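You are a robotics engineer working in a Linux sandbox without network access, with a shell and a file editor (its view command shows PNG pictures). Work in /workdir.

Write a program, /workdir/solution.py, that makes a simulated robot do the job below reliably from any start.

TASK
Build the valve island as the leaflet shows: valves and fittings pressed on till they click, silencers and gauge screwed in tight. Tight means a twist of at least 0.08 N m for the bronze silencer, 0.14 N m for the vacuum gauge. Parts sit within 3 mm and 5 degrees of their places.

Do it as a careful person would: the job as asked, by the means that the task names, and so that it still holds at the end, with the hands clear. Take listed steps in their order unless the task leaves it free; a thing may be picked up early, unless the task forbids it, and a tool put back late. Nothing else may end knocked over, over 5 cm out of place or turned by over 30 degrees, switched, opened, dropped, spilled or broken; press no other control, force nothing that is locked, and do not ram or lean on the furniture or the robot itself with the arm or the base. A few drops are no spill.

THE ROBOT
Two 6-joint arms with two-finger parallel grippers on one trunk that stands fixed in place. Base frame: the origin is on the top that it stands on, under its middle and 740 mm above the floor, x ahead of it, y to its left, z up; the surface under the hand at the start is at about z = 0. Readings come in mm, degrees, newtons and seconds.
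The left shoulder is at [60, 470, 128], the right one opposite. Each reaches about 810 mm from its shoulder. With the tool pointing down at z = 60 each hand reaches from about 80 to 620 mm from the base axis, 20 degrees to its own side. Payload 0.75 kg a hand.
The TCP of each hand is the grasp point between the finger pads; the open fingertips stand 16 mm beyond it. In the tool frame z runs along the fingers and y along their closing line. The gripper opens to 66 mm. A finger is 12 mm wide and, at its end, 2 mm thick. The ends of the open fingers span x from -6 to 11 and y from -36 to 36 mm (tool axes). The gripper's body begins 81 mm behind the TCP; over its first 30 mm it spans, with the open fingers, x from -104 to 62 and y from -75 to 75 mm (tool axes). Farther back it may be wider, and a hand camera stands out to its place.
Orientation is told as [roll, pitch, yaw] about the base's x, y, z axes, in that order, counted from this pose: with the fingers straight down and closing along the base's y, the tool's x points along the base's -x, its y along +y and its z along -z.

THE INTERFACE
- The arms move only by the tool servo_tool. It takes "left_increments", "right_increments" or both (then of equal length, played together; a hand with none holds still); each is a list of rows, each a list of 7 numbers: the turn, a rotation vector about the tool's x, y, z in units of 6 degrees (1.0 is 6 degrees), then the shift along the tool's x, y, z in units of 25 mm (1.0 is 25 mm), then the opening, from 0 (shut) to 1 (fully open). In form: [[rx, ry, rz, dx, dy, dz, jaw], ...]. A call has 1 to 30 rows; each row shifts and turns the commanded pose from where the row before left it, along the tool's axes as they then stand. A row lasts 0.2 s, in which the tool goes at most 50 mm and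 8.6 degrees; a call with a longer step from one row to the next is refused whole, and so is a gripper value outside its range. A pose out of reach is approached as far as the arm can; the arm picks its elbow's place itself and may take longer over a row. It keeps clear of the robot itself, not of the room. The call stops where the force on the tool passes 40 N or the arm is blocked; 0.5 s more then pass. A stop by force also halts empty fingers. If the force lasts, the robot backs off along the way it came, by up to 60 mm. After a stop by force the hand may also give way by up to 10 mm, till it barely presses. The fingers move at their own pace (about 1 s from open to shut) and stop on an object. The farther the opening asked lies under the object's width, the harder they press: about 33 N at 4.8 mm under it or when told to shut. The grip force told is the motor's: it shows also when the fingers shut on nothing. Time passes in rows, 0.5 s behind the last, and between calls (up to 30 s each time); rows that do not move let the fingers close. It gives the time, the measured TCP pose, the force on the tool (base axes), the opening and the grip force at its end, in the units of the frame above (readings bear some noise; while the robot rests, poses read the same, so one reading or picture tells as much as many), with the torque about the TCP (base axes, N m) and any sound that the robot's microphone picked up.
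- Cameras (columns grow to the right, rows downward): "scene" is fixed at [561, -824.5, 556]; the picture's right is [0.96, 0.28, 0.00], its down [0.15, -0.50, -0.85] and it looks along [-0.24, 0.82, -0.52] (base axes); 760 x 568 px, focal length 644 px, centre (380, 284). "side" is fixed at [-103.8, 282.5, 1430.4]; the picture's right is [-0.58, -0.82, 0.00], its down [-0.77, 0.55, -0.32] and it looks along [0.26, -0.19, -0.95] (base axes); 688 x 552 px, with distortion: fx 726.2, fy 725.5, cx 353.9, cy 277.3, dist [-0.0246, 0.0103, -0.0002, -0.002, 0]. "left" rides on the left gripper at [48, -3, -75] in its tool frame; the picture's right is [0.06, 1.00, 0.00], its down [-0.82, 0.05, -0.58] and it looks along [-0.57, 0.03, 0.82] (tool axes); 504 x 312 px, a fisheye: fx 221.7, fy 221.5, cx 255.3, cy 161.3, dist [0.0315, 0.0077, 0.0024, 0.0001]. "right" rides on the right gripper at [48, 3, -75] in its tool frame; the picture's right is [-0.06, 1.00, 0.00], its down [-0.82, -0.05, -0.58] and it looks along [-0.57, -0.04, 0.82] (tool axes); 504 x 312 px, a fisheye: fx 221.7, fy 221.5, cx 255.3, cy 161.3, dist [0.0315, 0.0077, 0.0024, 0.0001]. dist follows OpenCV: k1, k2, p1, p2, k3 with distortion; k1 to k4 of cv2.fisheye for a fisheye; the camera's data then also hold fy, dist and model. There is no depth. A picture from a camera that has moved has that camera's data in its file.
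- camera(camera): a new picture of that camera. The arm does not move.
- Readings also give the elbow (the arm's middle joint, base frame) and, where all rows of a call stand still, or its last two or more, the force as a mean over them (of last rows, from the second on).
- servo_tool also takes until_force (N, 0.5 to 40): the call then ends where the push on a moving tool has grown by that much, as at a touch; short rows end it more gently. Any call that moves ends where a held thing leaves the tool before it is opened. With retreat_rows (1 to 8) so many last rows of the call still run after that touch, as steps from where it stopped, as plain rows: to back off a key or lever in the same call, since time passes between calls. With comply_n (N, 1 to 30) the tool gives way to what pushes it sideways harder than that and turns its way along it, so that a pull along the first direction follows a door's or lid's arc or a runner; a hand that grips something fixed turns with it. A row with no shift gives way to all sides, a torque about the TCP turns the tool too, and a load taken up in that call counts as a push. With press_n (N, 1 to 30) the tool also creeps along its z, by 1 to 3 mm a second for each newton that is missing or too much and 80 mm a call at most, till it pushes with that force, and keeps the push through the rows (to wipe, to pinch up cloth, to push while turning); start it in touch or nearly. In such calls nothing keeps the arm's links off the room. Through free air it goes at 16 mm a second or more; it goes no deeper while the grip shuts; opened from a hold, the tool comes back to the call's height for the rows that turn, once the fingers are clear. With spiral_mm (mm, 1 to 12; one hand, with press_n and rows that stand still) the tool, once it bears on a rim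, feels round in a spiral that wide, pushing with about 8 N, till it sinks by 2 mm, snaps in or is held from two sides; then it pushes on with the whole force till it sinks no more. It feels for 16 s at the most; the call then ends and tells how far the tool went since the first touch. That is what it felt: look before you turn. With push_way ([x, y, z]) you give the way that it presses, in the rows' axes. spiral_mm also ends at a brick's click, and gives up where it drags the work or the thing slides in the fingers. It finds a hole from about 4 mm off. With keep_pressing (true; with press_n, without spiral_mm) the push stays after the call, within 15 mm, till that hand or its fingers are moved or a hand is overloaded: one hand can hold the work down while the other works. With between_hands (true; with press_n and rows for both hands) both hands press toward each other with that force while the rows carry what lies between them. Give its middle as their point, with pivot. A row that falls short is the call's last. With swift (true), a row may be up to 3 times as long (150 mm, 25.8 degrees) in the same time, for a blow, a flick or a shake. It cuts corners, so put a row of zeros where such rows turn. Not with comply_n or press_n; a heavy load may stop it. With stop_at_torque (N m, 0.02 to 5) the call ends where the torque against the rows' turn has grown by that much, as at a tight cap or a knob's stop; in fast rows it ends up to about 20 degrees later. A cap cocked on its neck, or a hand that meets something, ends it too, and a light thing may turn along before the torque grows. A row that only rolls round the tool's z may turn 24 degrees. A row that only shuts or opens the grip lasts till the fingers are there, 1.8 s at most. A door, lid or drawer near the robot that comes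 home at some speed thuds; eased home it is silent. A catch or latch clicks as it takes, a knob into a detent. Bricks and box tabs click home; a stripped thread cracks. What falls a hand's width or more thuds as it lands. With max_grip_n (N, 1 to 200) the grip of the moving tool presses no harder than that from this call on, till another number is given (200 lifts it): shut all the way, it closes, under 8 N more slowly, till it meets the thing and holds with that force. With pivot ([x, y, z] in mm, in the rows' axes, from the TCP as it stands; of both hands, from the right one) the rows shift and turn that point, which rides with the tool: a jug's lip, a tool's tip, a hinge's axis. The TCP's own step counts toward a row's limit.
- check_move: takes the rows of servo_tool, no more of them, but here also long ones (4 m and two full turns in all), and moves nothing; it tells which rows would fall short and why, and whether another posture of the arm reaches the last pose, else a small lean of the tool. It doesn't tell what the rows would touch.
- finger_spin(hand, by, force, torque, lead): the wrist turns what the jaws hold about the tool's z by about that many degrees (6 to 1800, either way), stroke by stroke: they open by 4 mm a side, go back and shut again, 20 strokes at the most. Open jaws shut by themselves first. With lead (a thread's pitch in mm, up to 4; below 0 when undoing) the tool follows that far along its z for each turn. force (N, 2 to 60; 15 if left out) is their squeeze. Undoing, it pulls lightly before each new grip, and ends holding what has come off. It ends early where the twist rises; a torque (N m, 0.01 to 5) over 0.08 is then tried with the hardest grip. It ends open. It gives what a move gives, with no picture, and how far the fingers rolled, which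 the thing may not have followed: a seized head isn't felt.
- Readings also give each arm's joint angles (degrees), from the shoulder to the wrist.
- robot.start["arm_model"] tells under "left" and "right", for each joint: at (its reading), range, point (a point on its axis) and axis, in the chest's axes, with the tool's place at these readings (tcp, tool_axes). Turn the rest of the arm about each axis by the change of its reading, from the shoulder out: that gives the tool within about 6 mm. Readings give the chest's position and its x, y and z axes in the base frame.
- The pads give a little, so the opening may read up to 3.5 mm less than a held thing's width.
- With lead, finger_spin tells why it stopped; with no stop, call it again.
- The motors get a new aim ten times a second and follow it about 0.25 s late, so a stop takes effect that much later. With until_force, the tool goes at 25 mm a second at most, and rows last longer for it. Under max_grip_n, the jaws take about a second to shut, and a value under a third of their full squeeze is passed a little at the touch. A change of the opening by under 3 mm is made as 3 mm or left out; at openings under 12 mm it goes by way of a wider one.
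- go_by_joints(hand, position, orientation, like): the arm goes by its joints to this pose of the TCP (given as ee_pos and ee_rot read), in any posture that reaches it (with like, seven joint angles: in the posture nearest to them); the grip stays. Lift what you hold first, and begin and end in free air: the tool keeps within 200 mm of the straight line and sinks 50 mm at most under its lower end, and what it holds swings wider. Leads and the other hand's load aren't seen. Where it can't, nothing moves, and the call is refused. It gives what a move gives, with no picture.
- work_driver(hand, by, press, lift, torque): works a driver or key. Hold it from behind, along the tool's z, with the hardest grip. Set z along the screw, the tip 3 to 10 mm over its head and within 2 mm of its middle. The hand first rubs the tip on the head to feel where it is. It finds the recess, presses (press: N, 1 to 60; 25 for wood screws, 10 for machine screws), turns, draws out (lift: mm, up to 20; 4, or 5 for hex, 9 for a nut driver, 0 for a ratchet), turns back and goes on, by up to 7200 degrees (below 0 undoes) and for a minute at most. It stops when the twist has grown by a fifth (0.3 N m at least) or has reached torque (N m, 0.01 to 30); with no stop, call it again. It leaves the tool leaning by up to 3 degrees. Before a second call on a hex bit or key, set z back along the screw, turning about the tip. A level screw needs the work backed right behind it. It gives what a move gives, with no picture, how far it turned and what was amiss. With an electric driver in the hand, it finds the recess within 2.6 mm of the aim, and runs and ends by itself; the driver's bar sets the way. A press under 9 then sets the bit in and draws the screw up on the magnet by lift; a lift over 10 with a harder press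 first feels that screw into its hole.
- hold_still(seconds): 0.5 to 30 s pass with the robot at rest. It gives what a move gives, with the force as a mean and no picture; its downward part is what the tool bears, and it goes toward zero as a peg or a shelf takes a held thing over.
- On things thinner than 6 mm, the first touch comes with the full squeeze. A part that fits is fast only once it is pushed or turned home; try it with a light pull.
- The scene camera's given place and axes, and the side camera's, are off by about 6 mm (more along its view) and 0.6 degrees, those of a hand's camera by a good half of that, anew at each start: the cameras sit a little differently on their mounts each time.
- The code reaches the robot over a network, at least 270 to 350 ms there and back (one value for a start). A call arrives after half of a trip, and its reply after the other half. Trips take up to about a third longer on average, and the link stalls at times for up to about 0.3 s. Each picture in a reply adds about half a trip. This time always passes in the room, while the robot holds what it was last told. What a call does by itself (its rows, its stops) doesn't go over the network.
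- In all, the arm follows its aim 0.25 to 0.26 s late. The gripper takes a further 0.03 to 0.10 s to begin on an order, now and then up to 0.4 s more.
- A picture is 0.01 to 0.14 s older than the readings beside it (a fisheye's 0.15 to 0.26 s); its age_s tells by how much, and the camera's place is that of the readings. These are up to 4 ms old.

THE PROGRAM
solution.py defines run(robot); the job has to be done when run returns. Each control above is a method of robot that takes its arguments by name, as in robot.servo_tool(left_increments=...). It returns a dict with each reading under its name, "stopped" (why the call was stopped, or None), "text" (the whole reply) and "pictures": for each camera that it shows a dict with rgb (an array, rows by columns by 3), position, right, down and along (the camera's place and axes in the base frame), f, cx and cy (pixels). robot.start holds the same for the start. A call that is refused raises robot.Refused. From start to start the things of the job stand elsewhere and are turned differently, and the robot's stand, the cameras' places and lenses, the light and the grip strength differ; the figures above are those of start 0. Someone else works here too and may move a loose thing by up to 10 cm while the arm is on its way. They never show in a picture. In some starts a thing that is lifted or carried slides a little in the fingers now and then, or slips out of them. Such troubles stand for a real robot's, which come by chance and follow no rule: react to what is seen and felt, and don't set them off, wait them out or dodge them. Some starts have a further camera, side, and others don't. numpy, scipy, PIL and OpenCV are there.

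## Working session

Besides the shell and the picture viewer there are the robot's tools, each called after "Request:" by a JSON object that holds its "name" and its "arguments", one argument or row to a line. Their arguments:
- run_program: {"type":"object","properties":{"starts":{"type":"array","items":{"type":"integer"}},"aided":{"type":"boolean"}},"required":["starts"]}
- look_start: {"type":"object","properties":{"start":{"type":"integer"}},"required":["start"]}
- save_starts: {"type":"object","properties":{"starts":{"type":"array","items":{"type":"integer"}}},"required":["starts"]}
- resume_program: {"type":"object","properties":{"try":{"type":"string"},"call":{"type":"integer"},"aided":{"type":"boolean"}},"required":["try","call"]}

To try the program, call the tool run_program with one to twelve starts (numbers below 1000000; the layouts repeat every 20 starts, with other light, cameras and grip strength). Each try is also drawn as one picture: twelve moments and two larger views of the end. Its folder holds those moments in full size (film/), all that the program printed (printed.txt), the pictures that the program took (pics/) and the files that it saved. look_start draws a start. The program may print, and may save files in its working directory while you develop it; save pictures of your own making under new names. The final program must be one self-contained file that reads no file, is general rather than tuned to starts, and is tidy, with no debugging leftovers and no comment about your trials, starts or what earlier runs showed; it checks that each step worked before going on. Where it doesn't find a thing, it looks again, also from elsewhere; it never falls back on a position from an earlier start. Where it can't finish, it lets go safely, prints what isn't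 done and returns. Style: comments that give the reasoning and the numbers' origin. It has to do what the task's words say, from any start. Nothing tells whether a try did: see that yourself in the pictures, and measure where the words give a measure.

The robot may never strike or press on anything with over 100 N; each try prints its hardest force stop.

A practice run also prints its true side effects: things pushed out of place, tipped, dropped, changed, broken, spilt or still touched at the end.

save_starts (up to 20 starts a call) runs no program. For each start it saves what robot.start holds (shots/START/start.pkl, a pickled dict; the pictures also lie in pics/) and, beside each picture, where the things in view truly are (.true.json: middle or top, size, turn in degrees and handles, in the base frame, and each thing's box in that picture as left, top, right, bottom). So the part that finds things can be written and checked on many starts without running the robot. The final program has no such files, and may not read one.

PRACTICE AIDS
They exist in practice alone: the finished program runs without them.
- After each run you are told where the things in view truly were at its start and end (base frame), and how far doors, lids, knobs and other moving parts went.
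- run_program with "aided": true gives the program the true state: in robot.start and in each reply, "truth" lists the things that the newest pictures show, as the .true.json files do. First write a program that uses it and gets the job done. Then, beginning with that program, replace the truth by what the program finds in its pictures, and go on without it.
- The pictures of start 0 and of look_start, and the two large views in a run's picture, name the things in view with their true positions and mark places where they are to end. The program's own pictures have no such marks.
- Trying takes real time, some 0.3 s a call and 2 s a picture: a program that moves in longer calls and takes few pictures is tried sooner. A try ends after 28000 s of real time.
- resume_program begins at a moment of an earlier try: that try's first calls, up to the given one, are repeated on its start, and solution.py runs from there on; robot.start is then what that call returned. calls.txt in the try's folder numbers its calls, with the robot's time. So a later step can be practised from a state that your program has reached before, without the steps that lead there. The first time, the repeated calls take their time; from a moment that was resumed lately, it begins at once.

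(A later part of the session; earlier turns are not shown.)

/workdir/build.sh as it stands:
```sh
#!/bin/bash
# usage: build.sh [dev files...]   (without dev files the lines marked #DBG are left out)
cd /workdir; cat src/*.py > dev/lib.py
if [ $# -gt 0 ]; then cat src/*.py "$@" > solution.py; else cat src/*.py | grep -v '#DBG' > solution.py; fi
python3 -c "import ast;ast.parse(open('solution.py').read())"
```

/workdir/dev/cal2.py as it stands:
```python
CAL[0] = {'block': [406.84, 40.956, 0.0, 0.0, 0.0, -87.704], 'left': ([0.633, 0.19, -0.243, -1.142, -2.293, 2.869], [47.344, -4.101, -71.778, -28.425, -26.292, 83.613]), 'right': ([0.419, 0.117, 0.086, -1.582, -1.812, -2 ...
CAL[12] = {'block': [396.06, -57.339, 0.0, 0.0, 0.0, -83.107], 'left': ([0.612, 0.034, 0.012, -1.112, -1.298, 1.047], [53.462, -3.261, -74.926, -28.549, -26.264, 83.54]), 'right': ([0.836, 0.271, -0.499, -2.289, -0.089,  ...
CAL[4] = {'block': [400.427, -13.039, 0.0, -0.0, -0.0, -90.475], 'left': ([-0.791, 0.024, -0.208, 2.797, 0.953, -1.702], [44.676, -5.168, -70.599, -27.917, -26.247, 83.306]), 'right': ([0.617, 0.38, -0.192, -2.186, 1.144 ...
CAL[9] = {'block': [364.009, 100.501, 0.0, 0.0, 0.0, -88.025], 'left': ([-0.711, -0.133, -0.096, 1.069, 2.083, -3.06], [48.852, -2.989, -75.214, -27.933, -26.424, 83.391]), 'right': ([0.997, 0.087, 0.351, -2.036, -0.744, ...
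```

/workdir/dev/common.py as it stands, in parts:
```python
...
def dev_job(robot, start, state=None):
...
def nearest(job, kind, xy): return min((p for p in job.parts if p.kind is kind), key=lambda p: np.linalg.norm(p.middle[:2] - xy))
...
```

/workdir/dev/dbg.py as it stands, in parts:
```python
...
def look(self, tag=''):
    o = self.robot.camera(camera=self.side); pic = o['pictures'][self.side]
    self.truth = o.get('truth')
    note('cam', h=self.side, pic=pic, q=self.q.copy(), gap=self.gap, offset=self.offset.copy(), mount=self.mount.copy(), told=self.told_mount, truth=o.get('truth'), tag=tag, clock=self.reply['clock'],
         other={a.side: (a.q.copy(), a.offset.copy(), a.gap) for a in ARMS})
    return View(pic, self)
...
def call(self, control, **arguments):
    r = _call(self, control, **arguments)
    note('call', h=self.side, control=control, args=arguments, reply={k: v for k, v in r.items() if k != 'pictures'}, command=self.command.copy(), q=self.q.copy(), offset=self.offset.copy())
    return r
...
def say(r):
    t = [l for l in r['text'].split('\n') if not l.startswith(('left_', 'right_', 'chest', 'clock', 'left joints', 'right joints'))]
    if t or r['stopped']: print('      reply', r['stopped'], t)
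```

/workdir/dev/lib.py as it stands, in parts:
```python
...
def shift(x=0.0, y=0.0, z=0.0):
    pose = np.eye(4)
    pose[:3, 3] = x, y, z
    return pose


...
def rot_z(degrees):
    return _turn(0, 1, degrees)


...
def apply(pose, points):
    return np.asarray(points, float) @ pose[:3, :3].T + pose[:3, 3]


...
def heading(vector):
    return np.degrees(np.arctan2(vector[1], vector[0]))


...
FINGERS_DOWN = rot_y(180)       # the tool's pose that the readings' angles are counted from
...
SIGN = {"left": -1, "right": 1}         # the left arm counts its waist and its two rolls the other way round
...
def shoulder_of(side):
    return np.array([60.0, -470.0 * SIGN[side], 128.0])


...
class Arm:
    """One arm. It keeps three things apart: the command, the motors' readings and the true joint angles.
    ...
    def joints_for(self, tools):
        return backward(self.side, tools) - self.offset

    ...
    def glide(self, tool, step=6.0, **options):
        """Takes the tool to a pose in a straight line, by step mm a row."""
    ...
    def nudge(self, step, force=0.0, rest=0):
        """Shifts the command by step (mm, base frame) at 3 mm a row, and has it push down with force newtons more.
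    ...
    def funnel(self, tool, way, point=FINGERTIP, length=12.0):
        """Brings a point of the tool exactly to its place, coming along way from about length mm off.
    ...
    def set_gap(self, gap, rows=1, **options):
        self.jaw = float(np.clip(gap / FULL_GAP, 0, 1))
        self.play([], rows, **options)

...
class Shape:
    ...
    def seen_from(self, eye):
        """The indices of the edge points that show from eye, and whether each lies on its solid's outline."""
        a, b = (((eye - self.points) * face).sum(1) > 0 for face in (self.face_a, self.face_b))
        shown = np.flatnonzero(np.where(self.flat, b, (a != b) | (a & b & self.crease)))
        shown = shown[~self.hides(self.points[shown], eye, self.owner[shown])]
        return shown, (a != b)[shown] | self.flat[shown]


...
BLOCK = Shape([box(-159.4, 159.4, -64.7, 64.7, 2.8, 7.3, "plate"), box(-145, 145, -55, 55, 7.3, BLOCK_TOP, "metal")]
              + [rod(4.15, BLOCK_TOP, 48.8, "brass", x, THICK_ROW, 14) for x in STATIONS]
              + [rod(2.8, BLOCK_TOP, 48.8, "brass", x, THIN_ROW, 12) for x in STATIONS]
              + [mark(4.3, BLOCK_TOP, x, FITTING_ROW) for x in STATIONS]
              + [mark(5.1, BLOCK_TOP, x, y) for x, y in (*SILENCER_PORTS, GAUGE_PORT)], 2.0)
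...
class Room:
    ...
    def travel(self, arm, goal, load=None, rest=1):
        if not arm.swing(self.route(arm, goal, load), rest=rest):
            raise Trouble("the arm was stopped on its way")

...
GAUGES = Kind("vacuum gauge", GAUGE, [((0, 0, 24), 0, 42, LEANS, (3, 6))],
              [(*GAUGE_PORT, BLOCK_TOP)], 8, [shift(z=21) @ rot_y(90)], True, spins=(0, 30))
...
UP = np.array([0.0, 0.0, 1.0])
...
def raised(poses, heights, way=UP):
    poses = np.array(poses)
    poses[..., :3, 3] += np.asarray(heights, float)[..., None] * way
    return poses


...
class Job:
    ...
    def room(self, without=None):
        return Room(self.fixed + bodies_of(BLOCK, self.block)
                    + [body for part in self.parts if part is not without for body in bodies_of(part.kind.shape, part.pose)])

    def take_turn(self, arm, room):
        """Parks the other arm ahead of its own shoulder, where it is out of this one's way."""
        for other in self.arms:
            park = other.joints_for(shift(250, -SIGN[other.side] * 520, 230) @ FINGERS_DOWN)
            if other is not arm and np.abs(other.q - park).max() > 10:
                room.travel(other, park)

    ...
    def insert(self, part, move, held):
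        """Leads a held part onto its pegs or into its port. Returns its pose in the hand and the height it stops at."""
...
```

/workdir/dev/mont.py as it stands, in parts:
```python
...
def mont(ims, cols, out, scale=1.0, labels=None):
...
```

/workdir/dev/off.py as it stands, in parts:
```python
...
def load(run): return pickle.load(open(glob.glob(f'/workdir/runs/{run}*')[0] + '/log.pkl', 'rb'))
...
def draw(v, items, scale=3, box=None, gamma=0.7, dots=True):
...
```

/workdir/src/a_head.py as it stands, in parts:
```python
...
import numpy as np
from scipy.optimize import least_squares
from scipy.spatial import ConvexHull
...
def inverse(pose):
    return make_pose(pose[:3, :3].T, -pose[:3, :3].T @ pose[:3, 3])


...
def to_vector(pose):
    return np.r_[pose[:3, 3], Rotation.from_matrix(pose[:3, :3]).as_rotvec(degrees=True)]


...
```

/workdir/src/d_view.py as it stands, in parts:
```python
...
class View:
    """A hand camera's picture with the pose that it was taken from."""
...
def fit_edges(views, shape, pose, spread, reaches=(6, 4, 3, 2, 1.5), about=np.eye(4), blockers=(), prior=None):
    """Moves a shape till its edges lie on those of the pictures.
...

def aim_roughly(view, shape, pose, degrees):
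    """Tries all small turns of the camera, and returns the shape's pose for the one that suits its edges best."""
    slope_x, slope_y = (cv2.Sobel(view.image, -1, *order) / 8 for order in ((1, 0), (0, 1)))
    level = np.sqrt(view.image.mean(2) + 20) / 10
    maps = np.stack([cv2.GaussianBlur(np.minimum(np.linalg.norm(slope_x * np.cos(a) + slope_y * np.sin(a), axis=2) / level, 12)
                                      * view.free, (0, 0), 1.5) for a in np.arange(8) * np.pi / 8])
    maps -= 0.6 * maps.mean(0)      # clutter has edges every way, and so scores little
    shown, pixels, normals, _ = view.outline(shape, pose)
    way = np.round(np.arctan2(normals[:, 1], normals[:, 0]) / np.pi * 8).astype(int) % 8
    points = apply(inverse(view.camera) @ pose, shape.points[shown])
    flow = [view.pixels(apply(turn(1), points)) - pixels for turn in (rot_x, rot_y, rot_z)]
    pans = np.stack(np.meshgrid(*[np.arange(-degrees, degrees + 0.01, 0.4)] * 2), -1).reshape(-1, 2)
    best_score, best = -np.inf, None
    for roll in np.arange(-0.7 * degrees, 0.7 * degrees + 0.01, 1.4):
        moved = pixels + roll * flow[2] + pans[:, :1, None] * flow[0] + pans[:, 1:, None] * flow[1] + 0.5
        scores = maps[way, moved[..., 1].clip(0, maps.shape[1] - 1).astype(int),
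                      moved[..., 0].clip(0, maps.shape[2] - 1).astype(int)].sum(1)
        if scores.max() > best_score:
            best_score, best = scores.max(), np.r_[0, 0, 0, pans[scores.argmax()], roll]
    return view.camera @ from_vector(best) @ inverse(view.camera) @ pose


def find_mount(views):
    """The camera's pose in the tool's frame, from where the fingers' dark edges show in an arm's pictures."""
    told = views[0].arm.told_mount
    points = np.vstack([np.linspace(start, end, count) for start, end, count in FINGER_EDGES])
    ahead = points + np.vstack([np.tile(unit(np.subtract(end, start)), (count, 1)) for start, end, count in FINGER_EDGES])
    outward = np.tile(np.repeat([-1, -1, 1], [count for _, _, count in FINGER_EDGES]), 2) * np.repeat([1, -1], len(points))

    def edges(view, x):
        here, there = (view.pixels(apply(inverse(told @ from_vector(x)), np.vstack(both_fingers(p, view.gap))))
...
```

```bash
cd /workdir && cat runs/011*/printed.txt | cut -c1-420 | grep -v '^ *$'
```

```text
[([406.0, -80.0, 51.0], {'yaw': 88.0, 'tilt': 0, 'foot_top_z': [30.0, 72.0]})]
      funnel [-1.75  1.65 11.15]      funnel [-1.6   1.36  8.02]      funnel [-0.8   0.33  5.3 ]      funnel [-0.15  0.39  1.48] -> [ 0.65 -0.44 -0.57] [ 0.19  0.02 -0.16]
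at [ 0.32 -1.08  0.47] [47.43 37.1  63.29  1.4  81.18  2.31] [0.9 1.2 1.4]
      reply None ['fingers rolled: 360.0', 'strokes: 5']
spin 0 525.9 [ 0.24 -0.52  9.74] [ 47.47  37.71  60.42   1.41  84.52 120.1 ] [ 1.1  1.8 -0.9] 65.6 [0.01, -0.01, -0.01] ['stopped', 'text', 'clock', 'chest position', 'chest axes', 'fingers rolled', 'strokes', 'truth', 'pictures']
[([406.0, -80.0, 50.0], {'yaw': 100.0, 'tilt': 0, 'foot_top_z': [29.0, 71.0]})]
      reply the grip shut on nothing ['fingers rolled: 76.0', 'strokes: 2', 'stopped: the grip shut on nothing']
spin 1 562.7 [ 1.08  1.65 13.53] [ 47.6   37.7   59.69   1.31  84.77 -18.86] [ 0.4 -1.3 -0.2] 0.0 [0.1, -0.04, 0.0] ['stopped', 'text', 'clock', 'chest position', 'chest axes', 'fingers rolled', 'strokes', 'truth', 'pictures']
[([406.0, -80.0, 50.0], {'yaw': 8.0, 'tilt': 0, 'foot_top_z': [29.0, 71.0]})]
      reply the jaws are shut, and hold nothing ['fingers rolled: 0.0', 'strokes: 0', 'stopped: the jaws are shut, and hold nothing']
spin 2 565.5 [ 0.95  1.6  13.39] [ 47.61  37.71  59.7    1.29  84.8  -18.85] [-0.4 -0.3 -0.1] 0.0 [0.04, -0.03, -0.01] ['stopped', 'text', 'clock', 'chest position', 'chest axes', 'fingers rolled', 'strokes', 'truth', 'pictures']
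[([406.0, -80.0, 50.0], {'yaw': 8.0, 'tilt': 0, 'foot_top_z': [29.0, 71.0]})]
      reply the jaws are shut, and hold nothing ['fingers rolled: 0.0', 'strokes: 0', 'stopped: the jaws are shut, and hold nothing']
spin 3 568.4 [ 0.85  1.58 13.44] [ 47.62  37.72  59.67   1.3   84.85 -18.85] [-0.3 -1.   0. ] 0.0 [0.06, -0.04, -0.02] ['stopped', 'text', 'clock', 'chest position', 'chest axes', 'fingers rolled', 'strokes', 'truth', 'pictures']
[([406.0, -80.0, 50.0], {'yaw': 8.0, 'tilt': 0, 'foot_top_z': [29.0, 71.0]})]
      reply the jaws are shut, and hold nothing ['fingers rolled: 0.0', 'strokes: 0', 'stopped: the jaws are shut, and hold nothing']
spin 4 571.3 [ 1.01  1.66 13.47] [ 47.61  37.77  59.59   1.29  84.89 -18.85] [-1.5 -0.9 -0.6] 0.0 [0.07, -0.03, 0.01] ['stopped', 'text', 'clock', 'chest position', 'chest axes', 'fingers rolled', 'strokes', 'truth', 'pictures']
[([406.0, -80.0, 50.0], {'yaw': 8.0, 'tilt': 0, 'foot_top_z': [29.0, 71.0]})]
[([406.0, -80.0, 50.0], {'yaw': 8.0, 'tilt': 0, 'foot_top_z': [29.0, 71.0]})]
```

```bash
cd /workdir && cat > dev/e7.py <<'EOF'
def tr(arm, name):
    v = arm.look(); return [(t.get('centre'), {k: t[k] for k in t if k not in ('centre', 'name', 'box', 'size')}) for t in (arm.truth or []) if t['name'] == name]
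def roll(arm, degrees, rate=24, rest=0, **options):
    n = int(np.ceil(abs(degrees) / rate))
    r = arm.call('servo_tool', **{arm.side + '_increments': [[0, 0, degrees / n / 6, 0, 0, 0, arm.jaw]] * n + [[0, 0, 0, 0, 0, 0, arm.jaw]] * rest}, **options)
    arm.command = arm.command + [0, 0, 0, 0, 0, degrees * SIGN[arm.side]]
    return r
def run2(robot):
    job = dev_job(robot, 0)
    g = nearest(job, GAUGES, (0, 0)); g.pose = job.block @ GAUGES.seats[0] @ shift(z=3.3); g.seat = 0
    arm = job.arms[1]; room = job.room(); job.take_turn(arm, room)
    top = apply(g.pose, [0, 0, 34.0])
    out = heading(top - shoulder_of('right'))
    tool = shift(*top) @ rot_z(out) @ FINGERS_DOWN @ shift(z=12 - 15.3) @ rot_z(-150)
    arm.jaw = 50 / 66
    room.travel(arm, arm.joints_for(raised(tool, 35)))
    print(tr(arm, 'vacuum gauge'))
    arm.funnel(raised(tool, 14), -UP, np.zeros(3))
    arm.nudge(tool[:3, 3] - arm.tool[:3, 3]); print('at', arm.tool[:3, 3] - tool[:3, 3], arm.q, arm.force)
    done = False
    for k in range(7):
        arm.set_gap(0, rows=2, max_grip_n=200)
        print('shut', arm.gap, arm.reply['right_grip_force'], arm.reply['clock'])
        for j in range(15):
            r = roll(arm, 20, 10, 2); say(r)
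            print('  roll', k, j, r['clock'], arm.tool[:3, 3] - tool[:3, 3], round(arm.q[5], 1), round(arm.q[5] - arm.command[5], 2), arm.force, arm.gap, r['right_torque'])
            if abs(r['right_torque'][2]) > 0.25: done = True; break
        print(tr(arm, 'vacuum gauge'))
        if done: break
        arm.set_gap(50, rows=1); roll(arm, -300); print('back', arm.tool[:3, 3] - tool[:3, 3], arm.q - arm.command, tr(arm, 'vacuum gauge'))
    arm.set_gap(50, rows=1); arm.glide(raised(arm.tool, 40))
    print(tr(arm, 'vacuum gauge'))
EOF
./build.sh dev/dbg.py dev/common.py dev/cal2.py dev/e7.py
```

```text
(no output)
```

Request:
{"name": "resume_program", "arguments": {
  "try": "010_start0",
  "call": 216,
  "aided": true
}}

```text
start 0: the program ran to its end; ended at 567 s after 87 calls; force stops 0; side effects: none; picture: runs/012_start0/film.png
truly, at the start (base frame, mm): manifold block middle [401.0, 42.0, 25.0], turned -88.0 degrees; valve seal middle [430.0, 433.0, 18.0], turned -90.0 degrees; valve seal middle [430.0, 377.0, 18.0], turned -90.0 degrees; valve seal middle [430.0, 321.0, 18.0], turned -90.0 degrees; valve seal middle [430.0, 265.0, 18.0], turned -90.0 degrees; solenoid valve middle [386.0, -184.0, 19.0], turned 108.0 degrees; push-in fitting middle [524.0, 449.0, 8.0], turned -91.0 degrees; solenoid valve middle [509.0, -233.0, 18.0], turned 0.0 degrees; push-in fitting middle [483.0, 252.0, 16.0], turned 174.0 degrees; solenoid valve middle [255.0, -334.0, 19.0], turned 99.0 degrees; push-in fitting middle [486.0, 345.0, 16.0], turned -112.0 degrees; solenoid valve middle [216.0, -250.0, 15.0], turned 180.0 degrees; push-in fitting middle [258.0, 304.0, 16.0], turned -142.0 degrees; bronze silencer middle [240.0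, -172.0, 18.0], turned 76.0 degrees; bronze silencer middle [304.0, -169.0, 18.0], turned 170.0 degrees; vacuum gauge middle [532.0, -374.0, 21.0], turned 90.0 degrees
truly, at the end (base frame, mm): manifold block middle [401.0, 42.0, 25.0], turned -88.0 degrees; valve seal middle [430.0, 433.0, 18.0], turned -90.0 degrees; valve seal middle [430.0, 377.0, 18.0], turned -90.0 degrees; valve seal middle [430.0, 321.0, 18.0], turned -90.0 degrees; valve seal middle [430.0, 265.0, 18.0], turned -90.0 degrees; solenoid valve middle [386.0, -184.0, 19.0], turned 107.0 degrees; push-in fitting middle [524.0, 449.0, 8.0], turned -91.0 degrees; solenoid valve middle [509.0, -233.0, 18.0], turned 0.0 degrees; push-in fitting middle [366.0, 19.0, 41.0], turned 134.0 degrees; solenoid valve middle [255.0, -334.0, 19.0], turned 98.0 degrees; push-in fitting middle [483.0, 345.0, 16.0], turned 176.0 degrees; solenoid valve middle [216.0, -250.0, 15.0], turned 180.0 degrees; push-in fitting middle [362.0, 107.0, 41.0], turned -117.0 degrees; bronze silencer middle [240.0, -172.0, 18.0], turned 76.0 degrees; bronze silencer middle [352.0, 159.0, 45.0], turned -86.0 degrees; vacuum gauge middle [406.0, -80.0, 48.0], turned 88.0 degrees
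```

```bash
cd /workdir && cat runs/012*/printed.txt | cut -c1-220 | grep -v '^ *$'
```

```text
[([406.0, -80.0, 51.0], {'yaw': 88.0, 'tilt': 0, 'foot_top_z': [30.0, 72.0]})]
      funnel [-2.05  2.14 12.17]      funnel [-1.02  0.5   7.41]      funnel [-0.7   0.72  3.2 ]      funnel [-0.38  0.4   2.03] -> [-0.82  0.11 -0.63] [-0.25  0.07 -0.07]
at [ 0.72 -1.04  2.13] [  47.42   37.01   63.12    1.34   81.34 -147.65] [1.4 0.9 1.2]
shut 40.8 32.0 448.2
  roll 0 0 449.9 [ 0.07 -0.44  1.24] -128.1 -0.31 [0.3 2.1 9.2] 40.8 [-0.44, 0.16, 0.06]
  roll 0 1 451.5 [ 0.11 -0.36  1.17] -108.1 -0.35 [0.2 2.4 8.4] 40.8 [-0.41, 0.23, 0.02]
  roll 0 2 453.2 [ 0.05 -0.47  1.08] -88.1 -0.32 [-0.2  1.   6.1] 40.8 [-0.39, 0.37, 0.02]
  roll 0 3 454.9 [ 0.08 -0.43  1.11] -68.3 -0.51 [0.8 2.4 7.5] 40.8 [-0.32, 0.43, 0.01]
  roll 0 4 456.5 [-0.02 -0.37  0.94] -47.9 -0.16 [ 2.4  3.8 12. ] 40.8 [-0.25, 0.46, 0.07]
  roll 0 5 458.2 [-0.04 -0.39  0.93] -27.9 -0.16 [-1.1 -0.4  7.6] 40.8 [0.01, 0.35, 0.0]
  roll 0 6 459.8 [ 0.02 -0.33  0.84] -8.0 -0.26 [1.2 1.3 8.7] 40.8 [0.0, 0.47, 0.04]
  roll 0 7 461.5 [ 0.06 -0.32  0.75] 11.9 -0.32 [-0.9 -0.2  5.4] 40.8 [-0.01, 0.17, 0.04]
  roll 0 8 463.1 [ 0.12 -0.26  0.65] 31.8 -0.42 [1.1 1.1 8.5] 40.8 [-0.12, 0.2, 0.06]
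  roll 0 9 464.8 [ 0.04 -0.35  0.62] 51.9 -0.32 [ 2.5  2.7 10.4] 40.8 [-0.36, 0.15, -0.01]
  roll 0 10 466.4 [ 0.07 -0.33  0.49] 71.7 -0.52 [ 1.3  2.8 12.2] 40.8 [-0.43, 0.28, 0.02]
  roll 0 11 468.1 [ 0.07 -0.3   0.49] 91.7 -0.6 [-1.9 -0.1  3.2] 40.8 [-0.41, 0.12, 0.03]
  roll 0 12 469.7 [ 0.   -0.41  0.36] 112.0 -0.29 [2.4 3.2 8.9] 40.8 [-0.28, 0.4, 0.04]
  roll 0 13 471.4 [ 0.01 -0.25  0.19] 131.7 -0.53 [1.5 2.3 8.3] 40.8 [-0.24, 0.51, 0.04]
  roll 0 14 473.0 [ 0.22 -0.28  0.16] 152.0 -0.24 [1.5 2.6 8.8] 40.8 [-0.02, 0.43, -0.01]
[([406.0, -80.0, 50.0], {'yaw': 149.0, 'tilt': 0, 'foot_top_z': [29.0, 71.0]})]
back [ 0.16 -1.83 -3.01] [ 0.1   0.46  0.47 -0.01 -0.1   0.64] [([406.0, -80.0, 50.0], {'yaw': 149.0, 'tilt': 0, 'foot_top_z': [29.0, 71.0]})]
shut 40.8 32.6 480.8
  roll 1 0 482.4 [-0.87 -0.24 -3.37] -128.2 -0.44 [-0.2  1.9  7.1] 40.8 [-0.03, 0.28, 0.0]
  roll 1 1 484.0 [-0.82  0.17 -3.09] -108.4 -0.64 [-2.1 -1.5 -0.3] 40.8 [-0.08, 0.08, 0.07]
  roll 1 2 485.7 [-0.69  0.51 -3.16] -88.3 -0.56 [-1.7  0.1  0.4] 40.8 [-0.26, 0.25, 0.05]
  roll 1 3 487.4 [-0.32  0.67 -3.3 ] -68.3 -0.53 [3.7 5.3 3. ] 40.8 [-0.33, 0.36, 0.08]
  roll 1 4 489.0 [ 0.07  0.8  -3.29] -48.2 -0.41 [2.1 3.1 1.6] 40.8 [-0.07, 0.42, 0.05]
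  roll 1 5 490.7 [ 0.39  0.75 -3.41] -28.4 -0.63 [3.8 4.9 3.2] 40.8 [0.1, 0.48, 0.07]
  roll 1 6 492.3 [ 0.79  0.44 -3.47] -8.0 -0.24 [3.2 4.  2.9] 40.8 [0.23, 0.3, 0.02]
  roll 1 7 494.0 [ 1.09  0.21 -3.53] 11.8 -0.46 [0.8 0.2 1.8] 40.8 [0.46, 0.32, 0.05]
  roll 1 8 495.7 [ 1.11  0.02 -3.66] 31.8 -0.47 [2.7 2.7 3.2] 40.8 [0.59, 0.19, 0.01]
  roll 1 9 497.3 [ 1.27 -0.35 -3.77] 52.1 -0.13 [1.3 2.2 3.4] 40.8 [0.69, -0.02, 0.04]
  roll 1 10 499.0 [ 1.2  -0.71 -3.76] 71.7 -0.54 [ 0.6 -0.4  3.3] 40.8 [0.68, -0.2, 0.02]
  roll 1 11 500.6 [ 0.96 -1.07 -3.81] 91.9 -0.34 [-0.9 -0.5  2.6] 40.8 [0.46, -0.36, 0.05]
  roll 1 12 502.3 [ 0.7  -1.17 -3.92] 111.9 -0.31 [1.9 2.6 7. ] 40.8 [0.16, 0.07, 0.05]
  roll 1 13 504.0 [ 0.29 -1.27 -3.87] 131.7 -0.53 [0.6 1.  7.9] 40.8 [0.0, 0.21, 0.05]
  roll 1 14 505.6 [-0.16 -1.31 -3.93] 152.0 -0.24 [-0.3  0.3  5.6] 40.8 [0.19, 0.39, 0.03]
[([406.0, -80.0, 50.0], {'yaw': -148.0, 'tilt': 0, 'foot_top_z': [29.0, 71.0]})]
back [ 0.62 -2.46 -5.19] [ 0.01  0.71  0.45  0.01 -0.1   0.49] [([406.0, -80.0, 50.0], {'yaw': -148.0, 'tilt': 0, 'foot_top_z': [29.0, 71.0]})]
shut 40.5 32.8 513.4
  roll 2 0 515.0 [-0.78 -0.28 -5.4 ] -128.0 -0.24 [1.2 2.8 2.9] 40.5 [-0.02, 0.17, 0.08]
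  roll 2 1 516.7 [-0.65 -0.06 -5.29] -108.1 -0.35 [1.  3.1 0.7] 40.5 [-0.36, 0.2, 0.05]
  roll 2 2 518.3 [-0.46  0.31 -5.42] -88.3 -0.52 [-1.9 -1.1  0.1] 40.5 [0.12, -0.03, 0.06]
  roll 2 3 519.9 [-0.24  0.46 -5.56] -68.1 -0.32 [4.6 5.8 5.7] 40.5 [-0.2, 0.49, 0.08]
  roll 2 4 521.6 [ 0.17  0.82 -5.67] -48.4 -0.64 [1.4 3.5 0.5] 40.5 [-0.03, 0.25, 0.1]
  roll 2 5 523.2 [ 0.35  0.72 -5.8 ] -28.1 -0.35 [ 1.1  1.6 -0.3] 40.5 [0.36, 0.21, 0.02]
  roll 2 6 524.9 [ 0.57  0.36 -5.86] -8.4 -0.62 [3.2 3.5 0.1] 40.5 [0.41, 0.46, 0.01]
  roll 2 7 526.6 [ 0.89  0.12 -5.84] 11.8 -0.4 [4.  3.7 1.9] 40.5 [0.54, 0.45, 0.03]
  roll 2 8 528.2 [ 0.97 -0.16 -6.01] 31.6 -0.63 [ 0.7 -0.1 -0.2] 40.5 [0.69, 0.0, 0.08]
  roll 2 9 529.8 [ 1.32 -0.44 -6.06] 51.9 -0.35 [1.7 1.4 2.1] 40.5 [0.66, 0.05, 0.09]
  roll 2 10 531.5 [ 1.27 -0.78 -6.13] 71.7 -0.6 [-0.4 -1.4 -0.1] 40.5 [0.39, -0.26, 0.01]
  roll 2 11 533.1 [ 0.91 -1.   -6.23] 92.0 -0.3 [0.8 1.5 3.8] 40.5 [0.25, -0.03, 0.02]
  roll 2 12 534.8 [ 0.64 -1.13 -6.27] 111.8 -0.43 [4.1 4.8 6.1] 40.5 [-0.09, 0.46, 0.02]
  roll 2 13 536.5 [ 0.38 -1.27 -6.15] 132.0 -0.24 [0.6 1.6 1.7] 40.5 [0.08, 0.38, 0.05]
  roll 2 14 538.1 [ 0.01 -1.33 -6.27] 151.6 -0.65 [2.6 1.6 2.4] 40.5 [0.14, 0.43, 0.04]
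[([406.0, -80.0, 49.0], {'yaw': -87.0, 'tilt': 0, 'foot_top_z': [28.0, 70.0]})]
back [ 0.45 -1.8  -6.6 ] [ 0.05  0.97  0.26  0.07 -0.04  0.46] [([406.0, -80.0, 49.0], {'yaw': -87.0, 'tilt': 0, 'foot_top_z': [28.0, 70.0]})]
shut 40.2 33.4 545.9
  roll 3 0 547.5 [-0.84 -0.35 -6.74] -128.5 -0.71 [2.  2.1 0.5] 40.2 [0.13, 0.17, 0.04]
  roll 3 1 549.2 [-0.79  0.04 -6.9 ] -108.1 -0.35 [1.2 2.  0. ] 40.2 [0.1, 0.22, 0.04]
  roll 3 2 550.8 [-0.6   0.34 -6.82] -88.3 -0.56 [2.8 3.5 1.5] 40.2 [-0.2, 0.34, 0.06]
  roll 3 3 552.5 [-0.3   0.6  -6.94] -68.2 -0.42 [5.1 6.1 3. ] 40.2 [-0.25, 0.51, 0.04]
  roll 3 4 554.1 [ 0.04  0.6  -7.01] -48.2 -0.45 [4.2 8.1 1.3] 40.2 [-0.24, 0.49, 0.04]
  roll 3 5 555.8 [ 0.44  0.63 -6.97] -28.4 -0.62 [ 1.6  3.9 -0.3] 40.2 [0.2, 0.07, 0.05]
  roll 3 6 557.5 [ 0.78  0.4  -6.87] -8.4 -0.63 [ 3.1  3.7 -0.1] 40.2 [0.4, 0.29, 0.07]
  roll 3 7 559.1 [ 0.94  0.18 -6.99] 11.7 -0.51 [5.8 6.2 3.3] 40.2 [0.34, 0.49, 0.02]
  roll 3 8 560.8 [ 1.21 -0.04 -6.92] 31.2 -1.08 [ 1.6  0.5 -0.5] 40.2 [0.58, 0.03, 0.2]
  roll 3 9 562.4 [-0.72 -0.34 -7.14] 47.9 -4.34 [-0.6 -0.1  5.3] 40.5 [0.16, 0.04, 0.98]
[([406.0, -80.0, 48.0], {'yaw': 88.0, 'tilt': 0, 'foot_top_z': [27.0, 69.0]})]
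[([406.0, -80.0, 48.0], {'yaw': 88.0, 'tilt': 0, 'foot_top_z': [27.0, 69.0]})]
```

```bash
cd /workdir
python3 - <<'EOF'
import pickle, json, glob
import numpy as np
np.set_printoptions(suppress=True, precision=1, linewidth=200)
for k in range(20):
    s=pickle.load(open(f'/workdir/shots/{k}/start.pkl','rb'))
    t=json.load(open(glob.glob(f'/workdir/shots/{k}/pics/*scene.true.json')[0]))
    things=t if isinstance(t,list) else t.get('things',t)
    b=[x for x in things if x['name']=='manifold block'][0]
    print(k, s['left_ee_pos'], s['right_ee_pos'], s['left_ee_rot'], b['centre'], b['yaw'], list(s['pictures']))
EOF
ls runs/007_start0; grep -n "def dev_start" -A32 runs/007_start0/*.py | cut -c1-200 | head -60
```

```text
0 [296.7, 193.9, 284.3] [343.0, -87.8, 222.7] [0.6, 0.5, -0.1] [401.0, 42.0, 25.0] -88.0 ['scene', 'right', 'left', 'side']
1 [293.3, 198.4, 310.9] [347.6, -68.5, 222.4] [0.4, 0.4, -0.1] [417.0, 74.0, 25.0] -91.0 ['scene', 'right', 'left', 'side']
2 [345.2, 236.6, 246.3] [346.3, -75.0, 222.2] [0.5, 0.5, 0.0] [359.0, -10.0, 25.0] -79.0 ['scene', 'right', 'left', 'side']
3 [370.9, 193.6, 223.7] [323.9, -142.1, 223.3] [0.5, 0.5, 0.0] [367.0, -7.0, 25.0] -84.0 ['scene', 'right', 'left', 'side']
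4 [318.4, 155.9, 259.1] [269.2, -108.4, 279.4] [0.5, 0.4, 0.0] [403.0, -11.0, 25.0] -90.0 ['scene', 'right', 'left', 'side']
5 [319.2, 154.6, 253.4] [325.6, -138.7, 224.1] [0.6, 0.4, 0.0] [390.0, -12.0, 25.0] -90.0 ['scene', 'right', 'left', 'side']
6 [355.2, 221.0, 225.0] [282.8, -64.9, 278.8] [0.5, 0.4, -0.1] [401.0, -15.0, 25.0] -91.0 ['scene', 'right', 'left', 'side']
7 [286.1, 209.3, 309.6] [347.9, -66.7, 222.3] [0.5, 0.4, 0.0] [390.0, 88.0, 25.0] -90.0 ['scene', 'right', 'left', 'side']
8 [298.4, 294.2, 306.8] [289.9, -6.9, 222.6] [0.4, 0.4, 0.0] [390.0, 48.0, 25.0] -95.0 ['scene', 'right', 'left', 'side']
9 [284.5, 211.2, 306.2] [289.5, -19.8, 222.4] [0.4, 0.3, -0.1] [368.0, 100.0, 25.0] -89.0 ['scene', 'right', 'left', 'side']
10 [295.0, 197.5, 283.8] [346.5, -73.5, 222.4] [0.5, 0.3, 0.0] [376.0, 35.0, 25.0] -81.0 ['scene', 'right', 'left', 'side']
11 [322.0, 148.9, 265.5] [334.8, -114.5, 223.3] [0.5, 0.5, 0.0] [404.0, -3.0, 25.0] -85.0 ['scene', 'right', 'left', 'side']
12 [320.6, 151.6, 278.7] [329.5, -129.3, 249.2] [0.5, 0.4, 0.0] [395.0, -56.0, 25.0] -83.0 ['scene', 'right', 'left', 'side']
13 [368.5, 197.8, 224.3] [328.5, -132.3, 223.2] [0.4, 0.5, -0.1] [410.0, -23.0, 25.0] -89.0 ['scene', 'right', 'left', 'side']
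14 [362.5, 209.5, 223.8] [345.0, -80.1, 223.2] [0.5, 0.5, -0.1] [358.0, 32.0, 25.0] -82.0 ['scene', 'right', 'left', 'side']
15 [323.8, 144.1, 224.1] [327.6, -133.9, 223.1] [0.6, 0.4, -0.1] [412.0, -75.0, 25.0] -88.0 ['scene', 'right', 'left', 'side']
16 [327.2, 136.7, 223.5] [301.9, -185.1, 298.1] [0.6, 0.5, -0.1] [399.0, -49.0, 25.0] -91.0 ['scene', 'right', 'left', 'side']
17 [343.2, 240.1, 267.4] [289.2, -16.1, 222.4] [0.4, 0.4, 0.0] [368.0, 95.0, 25.0] -95.0 ['scene', 'right', 'left', 'side']
18 [269.4, 108.1, 284.3] [318.9, -154.6, 223.7] [0.5, 0.2, -0.1] [396.0, -55.0, 25.0] -89.0 ['scene', 'right', 'left', 'side']
19 [319.1, 153.5, 224.1] [269.1, -107.4, 276.2] [0.5, 0.5, 0.0] [363.0, 44.0, 25.0] -85.0 ['scene', 'right', 'left', 'side']
calls.txt
film
film.png
log.pkl
pics
printed.txt
solution.py
809:def dev_start(robot, key=None):
810-    L, R = Arm(robot, 'left'), Arm(robot, 'right'); ARMS[:] = [L, R]
811-    things = all_truth(robot); block = aided_block(robot); sight = []
812-    room = dev_room(robot, block, things)
813-    for a in (L, R): a.resync()
814-    room.travel(L, park_of(L))
815-    key = tuple(np.round(robot.start['right_joint angles'], 0))
816-    if key in CAL:
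817-        c = CAL[key]; block = from_vector(np.array(c['block']))
818-        for a in (L, R): a.offset, a.mount = np.array(c[a.side][0]), from_vector(np.array(c[a.side][1]))
819-        return L, R, block, dev_room(robot, block, things), things
820-    for a in (R, L):
821-        views = []
822-        for k, q in enumerate(view_poses(a, room, [*block[:2, 3], 36], 9, (140, 220), spread=(0, -90 * SIGN[a.side]) if a is L else (-90, 0))):
823-            a.jaw = (1, 0.6)[k % 2]
824-            room.travel(a, q); views.append(a.look('cal'))
825-        a.jaw = 1.0
826-        a.mount = a.finger_mount = find_mount(views)
827-        for k, v in enumerate(views):
828-            v.update(); p = aim_roughly(v, BLOCK, block, 7 if k < 3 else 2); p, sh, cov = fit_edges([v], BLOCK, p, (10, 10, 10, 5, 5, 5), (6, 5, 4, 3, 2, 2, 1.5))
829-            print(a.side, v.q, round(sh, 2))
830-            if sh > 0.5:
831-                sight.append((v, inverse(v.camera) @ p, cov))
832-                if k < 4 or k == len(views) - 1: block, m = calibrate([L, R], sight, block)
833-        room.travel(a, park_of(a))
834-    print(m)
835-    r4 = lambda v: [round(float(x), 3) for x in v]
836-    print('CAL[%r] = %r' % (tuple(float(k) for k in key), dict(block=r4(to_vector(block)), **{a.side: (r4(a.offset), r4(to_vector(a.mount))) for a in (L, R)})))
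837-    return L, R, block, dev_room(robot, block, things), things
838-def run(robot):
839-    try: run2(robot)
840-    except Exception:
841-        import traceback; print(traceback.format_exc())
```

```bash
cd /workdir && python3 - <<'EOF'
s=open('src/d_view.py').read()
a=s.index('def aim_roughly'); b=s.index('def find_mount')
new='''def edge_maps(view):
    """For eight directions, how strongly a picture changes that way near each pixel."""
    slope_x, slope_y = (cv2.Sobel(view.image, -1, *order) / 8 for order in ((1, 0), (0, 1)))
    level = np.sqrt(view.image.mean(2) + 20) / 10
    maps = np.stack([cv2.GaussianBlur(np.minimum(np.linalg.norm(slope_x * np.cos(a) + slope_y * np.sin(a), axis=2) / level, 8)
                                      * view.free, (0, 0), 2.2) for a in np.arange(8) * np.pi / 8])
    return maps - 0.6 * maps.mean(0)        # clutter has edges every way, and so scores little


def sweep(views, shape, pose, spans, spread, blockers=()):
    """Finds a big thing that stands on the bench, within spans (x, y and turn) of pose. Returns what fit_edges does.

    All places are tried in steps of 5 mm and 2 degrees, and the five where most edges show are fitted.
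    """
    xs, ys, turns = (np.arange(-span, span + 0.1, step) for span, step in zip(spans, (5, 5, 2)))
    places = np.stack(np.meshgrid(xs, ys, 0, indexing="ij"), -1).reshape(-1, 3)
    scores = np.zeros((len(turns), len(places)))
    for view in views:
        maps, to_camera = edge_maps(view), inverse(view.camera)
        moves = np.float32(places @ to_camera[:3, :3].T)[:, None]
        for row, turn in zip(scores, turns):
            local = to_camera @ pose @ rot_z(turn)
            shown = shape.seen_from(inverse(local)[:3, 3])[0]
            shown = shown[::len(shown) // 150 + 1]
            points = apply(local, shape.points[shown])
            along = view.pixels(points + shape.tangents[shown] @ local[:3, :3].T) - view.pixels(points)
            way = np.round(np.arctan2(along[:, 0], -along[:, 1]) / np.pi * 8).astype(int) % 8
            pixels = (view.pixels(np.float32(points) + moves) + 0.5).astype(int)
            row += maps[way, pixels[..., 1].clip(0, maps.shape[1] - 1), pixels[..., 0].clip(0, maps.shape[2] - 1)].sum(1)
    scores = scores.reshape(len(turns), len(xs), len(ys))
    peaks = np.argwhere(scores == maximum_filter(scores, 3))
    return max((fit_edges(views, shape, shift(xs[i], ys[j]) @ pose @ rot_z(turns[k]), spread, (7, 6, 5, 4, 3, 2, 2, 1.5),
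                          blockers=blockers) for k, i, j in peaks[np.argsort(-scores[tuple(peaks.T)])[:5]]),
               key=lambda fit: fit[1])


'''
open('src/d_view.py','w').write(s[:a]+new+s[b:])
s=open('src/a_head.py').read()
s=s.replace("from scipy.optimize","from scipy.ndimage import maximum_filter\nfrom scipy.optimize")
open('src/a_head.py','w').write(s)
EOF
./build.sh dev/dbg.py dev/common.py dev/cal2.py dev/e7.py
cat > tmp/b1.py <<'EOF'
import sys; sys.path.insert(0,'dev')
from off import *
class R: pass
ims=[]
for k in range(20):
    r=R(); r.start=pickle.load(open(f'shots/{k}/start.pkl','rb'))
    t=json.load(open(glob.glob(f'shots/{k}/pics/*scene.true.json')[0])); things=t if isinstance(t,list) else t.get('things',t)
    b=[x for x in things if x['name']=='manifold block'][0]
    out=[]
    for h in ('left','right'):
        a=Arm(r,h); v=View(r.start['pictures'][h],a); t0=time.time()
        p,sh,cov=sweep([v],BLOCK,shift(390,0)@rot_z(-90),(130,200,26),(15,15,15,6,6,6))
        out.append('%s %.2f %s %.1fs'%(h,sh,to_vector(inverse(shift(*b['centre'][:2])@rot_z(b['yaw']))@p).round(0),time.time()-t0))
        if k<6: ims.append(draw(v,[(BLOCK,p)],1))
    print(k,*out)
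mont(ims,4,'tmp/b1.png')
EOF
python3 tmp/b1.py
```

```text
0 left 0.81 [ -8. -18.  -3.  -2.   1.  -2.] 1.4s right 0.82 [ 9. -4. -3. -2.  0. -2.] 2.0s
1 left 0.86 [-6. 19. -1.  4.  2. -3.] 1.7s right 0.91 [ 7.  3. -7.  2. -2.  2.] 1.6s
2 left 0.84 [ -9.  11. -15.   2.   2.  -1.] 1.5s right 0.89 [ 4. -1. -3.  2. -2.  1.] 1.4s
3 left 0.83 [ 8. -7. -2. -3. -1.  0.] 1.5s right 0.82 [-10. -18.  10.  -2.   3.  -0.] 1.6s
4 left 0.87 [-8. 14.  3.  3.  1.  1.] 1.9s right 0.90 [-9. -7.  0. -1.  3. -2.] 2.3s
5 left 0.73 [-5. -2. -2.  2.  1. -2.] 2.2s right 0.70 [4. 5. 0. 2. 0. 0.] 2.2s
6 left 0.77 [-18.   9. -15.   3.   4.  -0.] 1.7s right 0.84 [-2.  6. -2.  2.  1. -1.] 1.6s
7 left 0.75 [ 29. -13.   3.  -0.  -4.  -2.] 1.5s right 0.70 [ 22.  16. -11.   3.  -3.  -1.] 1.5s
8 left 0.64 [ 16. -22.  13.  -1.  -3.   1.] 1.6s right 0.85 [ 6. 13.  0.  3. -1. -1.] 1.5s
9 left 0.81 [ 4. 16.  2.  3. -1.  3.] 1.6s right 0.87 [ 3. -6.  2. -1.  1. -1.] 1.5s
10 left 0.77 [-10.   7.  -5.   1.   2.   1.] 1.7s right 0.71 [-12.  -7.  -2.   2.   1.   3.] 1.6s
11 left 0.83 [ 22. -18.  -0.  -3.  -3.   1.] 1.5s right 0.85 [-15. -26.   1.  -4.   3.   4.] 1.5s
12 left 0.80 [-3. -8. -2. -2.  0. -1.] 1.8s right 0.86 [ -3. -13.   1.  -2.   1.  -3.] 1.5s
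13 left 0.77 [-3. 10. -0.  3.  1. -1.] 1.7s right 0.84 [14. 11. -2.  2. -3. -0.] 1.5s
14 left 0.88 [-3. -3.  3. -0.  1.  2.] 1.6s right 0.81 [ 6.  9.  7. -0.  1. -7.] 1.6s
15 left 0.26 [-180.   98.    3.    3.    4.   17.] 1.6s right 0.78 [-2.  8.  1.  3. -1.  4.] 1.5s
16 left 0.84 [ 2. -4. -2. -0. -0.  0.] 1.5s right 0.78 [  1. -26.   1.  -1.  -1.   5.] 1.7s
17 left 0.84 [ 17. -15.   8.  -1.  -2.  -4.] 1.8s right 0.74 [-27.  -5.   5.   0.   5.  -2.] 1.7s
18 left 0.81 [-1. 18. -2.  4.  0.  1.] 1.8s right 0.89 [15.  8. -2.  1. -2. -3.] 2.1s
19 left 0.82 [ 9. 23.  7.  5. -1.  2.] 1.9s right 0.72 [-6. -8.  2.  1.  0.  2.] 1.8s
```

```bash
cd /workdir && df -h . | tail -1; du -sh runs shots tmp; ls runs/010_start0/pics | head -12; cat runs/010_start0/pics/005_*.json | head -c 900; cat tmp/o1.py
```

```text
/dev/vda        252G  2.5G   79G   4% /
478M	runs
97M	shots
502M	tmp
000_left.json
000_left.png
000_right.json
000_right.png
000_scene.json
000_scene.png
000_side.json
000_side.png
006_left.json
006_left.png
009_left.json
009_left.png
import sys; sys.path.insert(0,'dev'); sys.path.insert(0,'tmp')
from off import *
ims=[]
for st in (0,4):
    V=[view_of(e) for e in load(f'007_start{st}') if e['kind']=='cam' and e['tag']!='cal']
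    X,Y=np.meshgrid(np.arange(660,130,-0.75),np.arange(680,-680,-0.75),indexing='ij'); P=np.dstack([X,Y,0*X+8.5])
    acc=np.zeros(X.shape+(3,)); W=np.zeros(X.shape)+1e-30
    for v in V:
        d=P-v.camera[:3,3]; r=np.linalg.norm(d,axis=2); px=v.project(P); w=(np.clip(-d[...,2]/r,0,1)**2/r*100)**8*v.is_free(px)*(d@v.camera[:3,2]>0)
        acc+=w[...,None]*sample(v.image,px); W+=w
    im=bright(acc/W[...,None],0.8)
    for x in range(150,660,50): cv2.putText(im,str(x),(2,int((660-x)/.75)),0,.4,(0,255,0)); 
    for y in range(-650,680,50):
        cv2.putText(im,str(y),(int((680-y)/.75)-10,12),0,.4,(0,255,0))
        for x in range(150,660,50): cv2.circle(im,(int((680-y)/.75),int((660-x)/.75)),1,(0,255,0),-1)
    ims.append(im)
mont(ims,1,'tmp/a.png')cat: 'runs/010_start0/pics/005_*.json': No such file or directory
```

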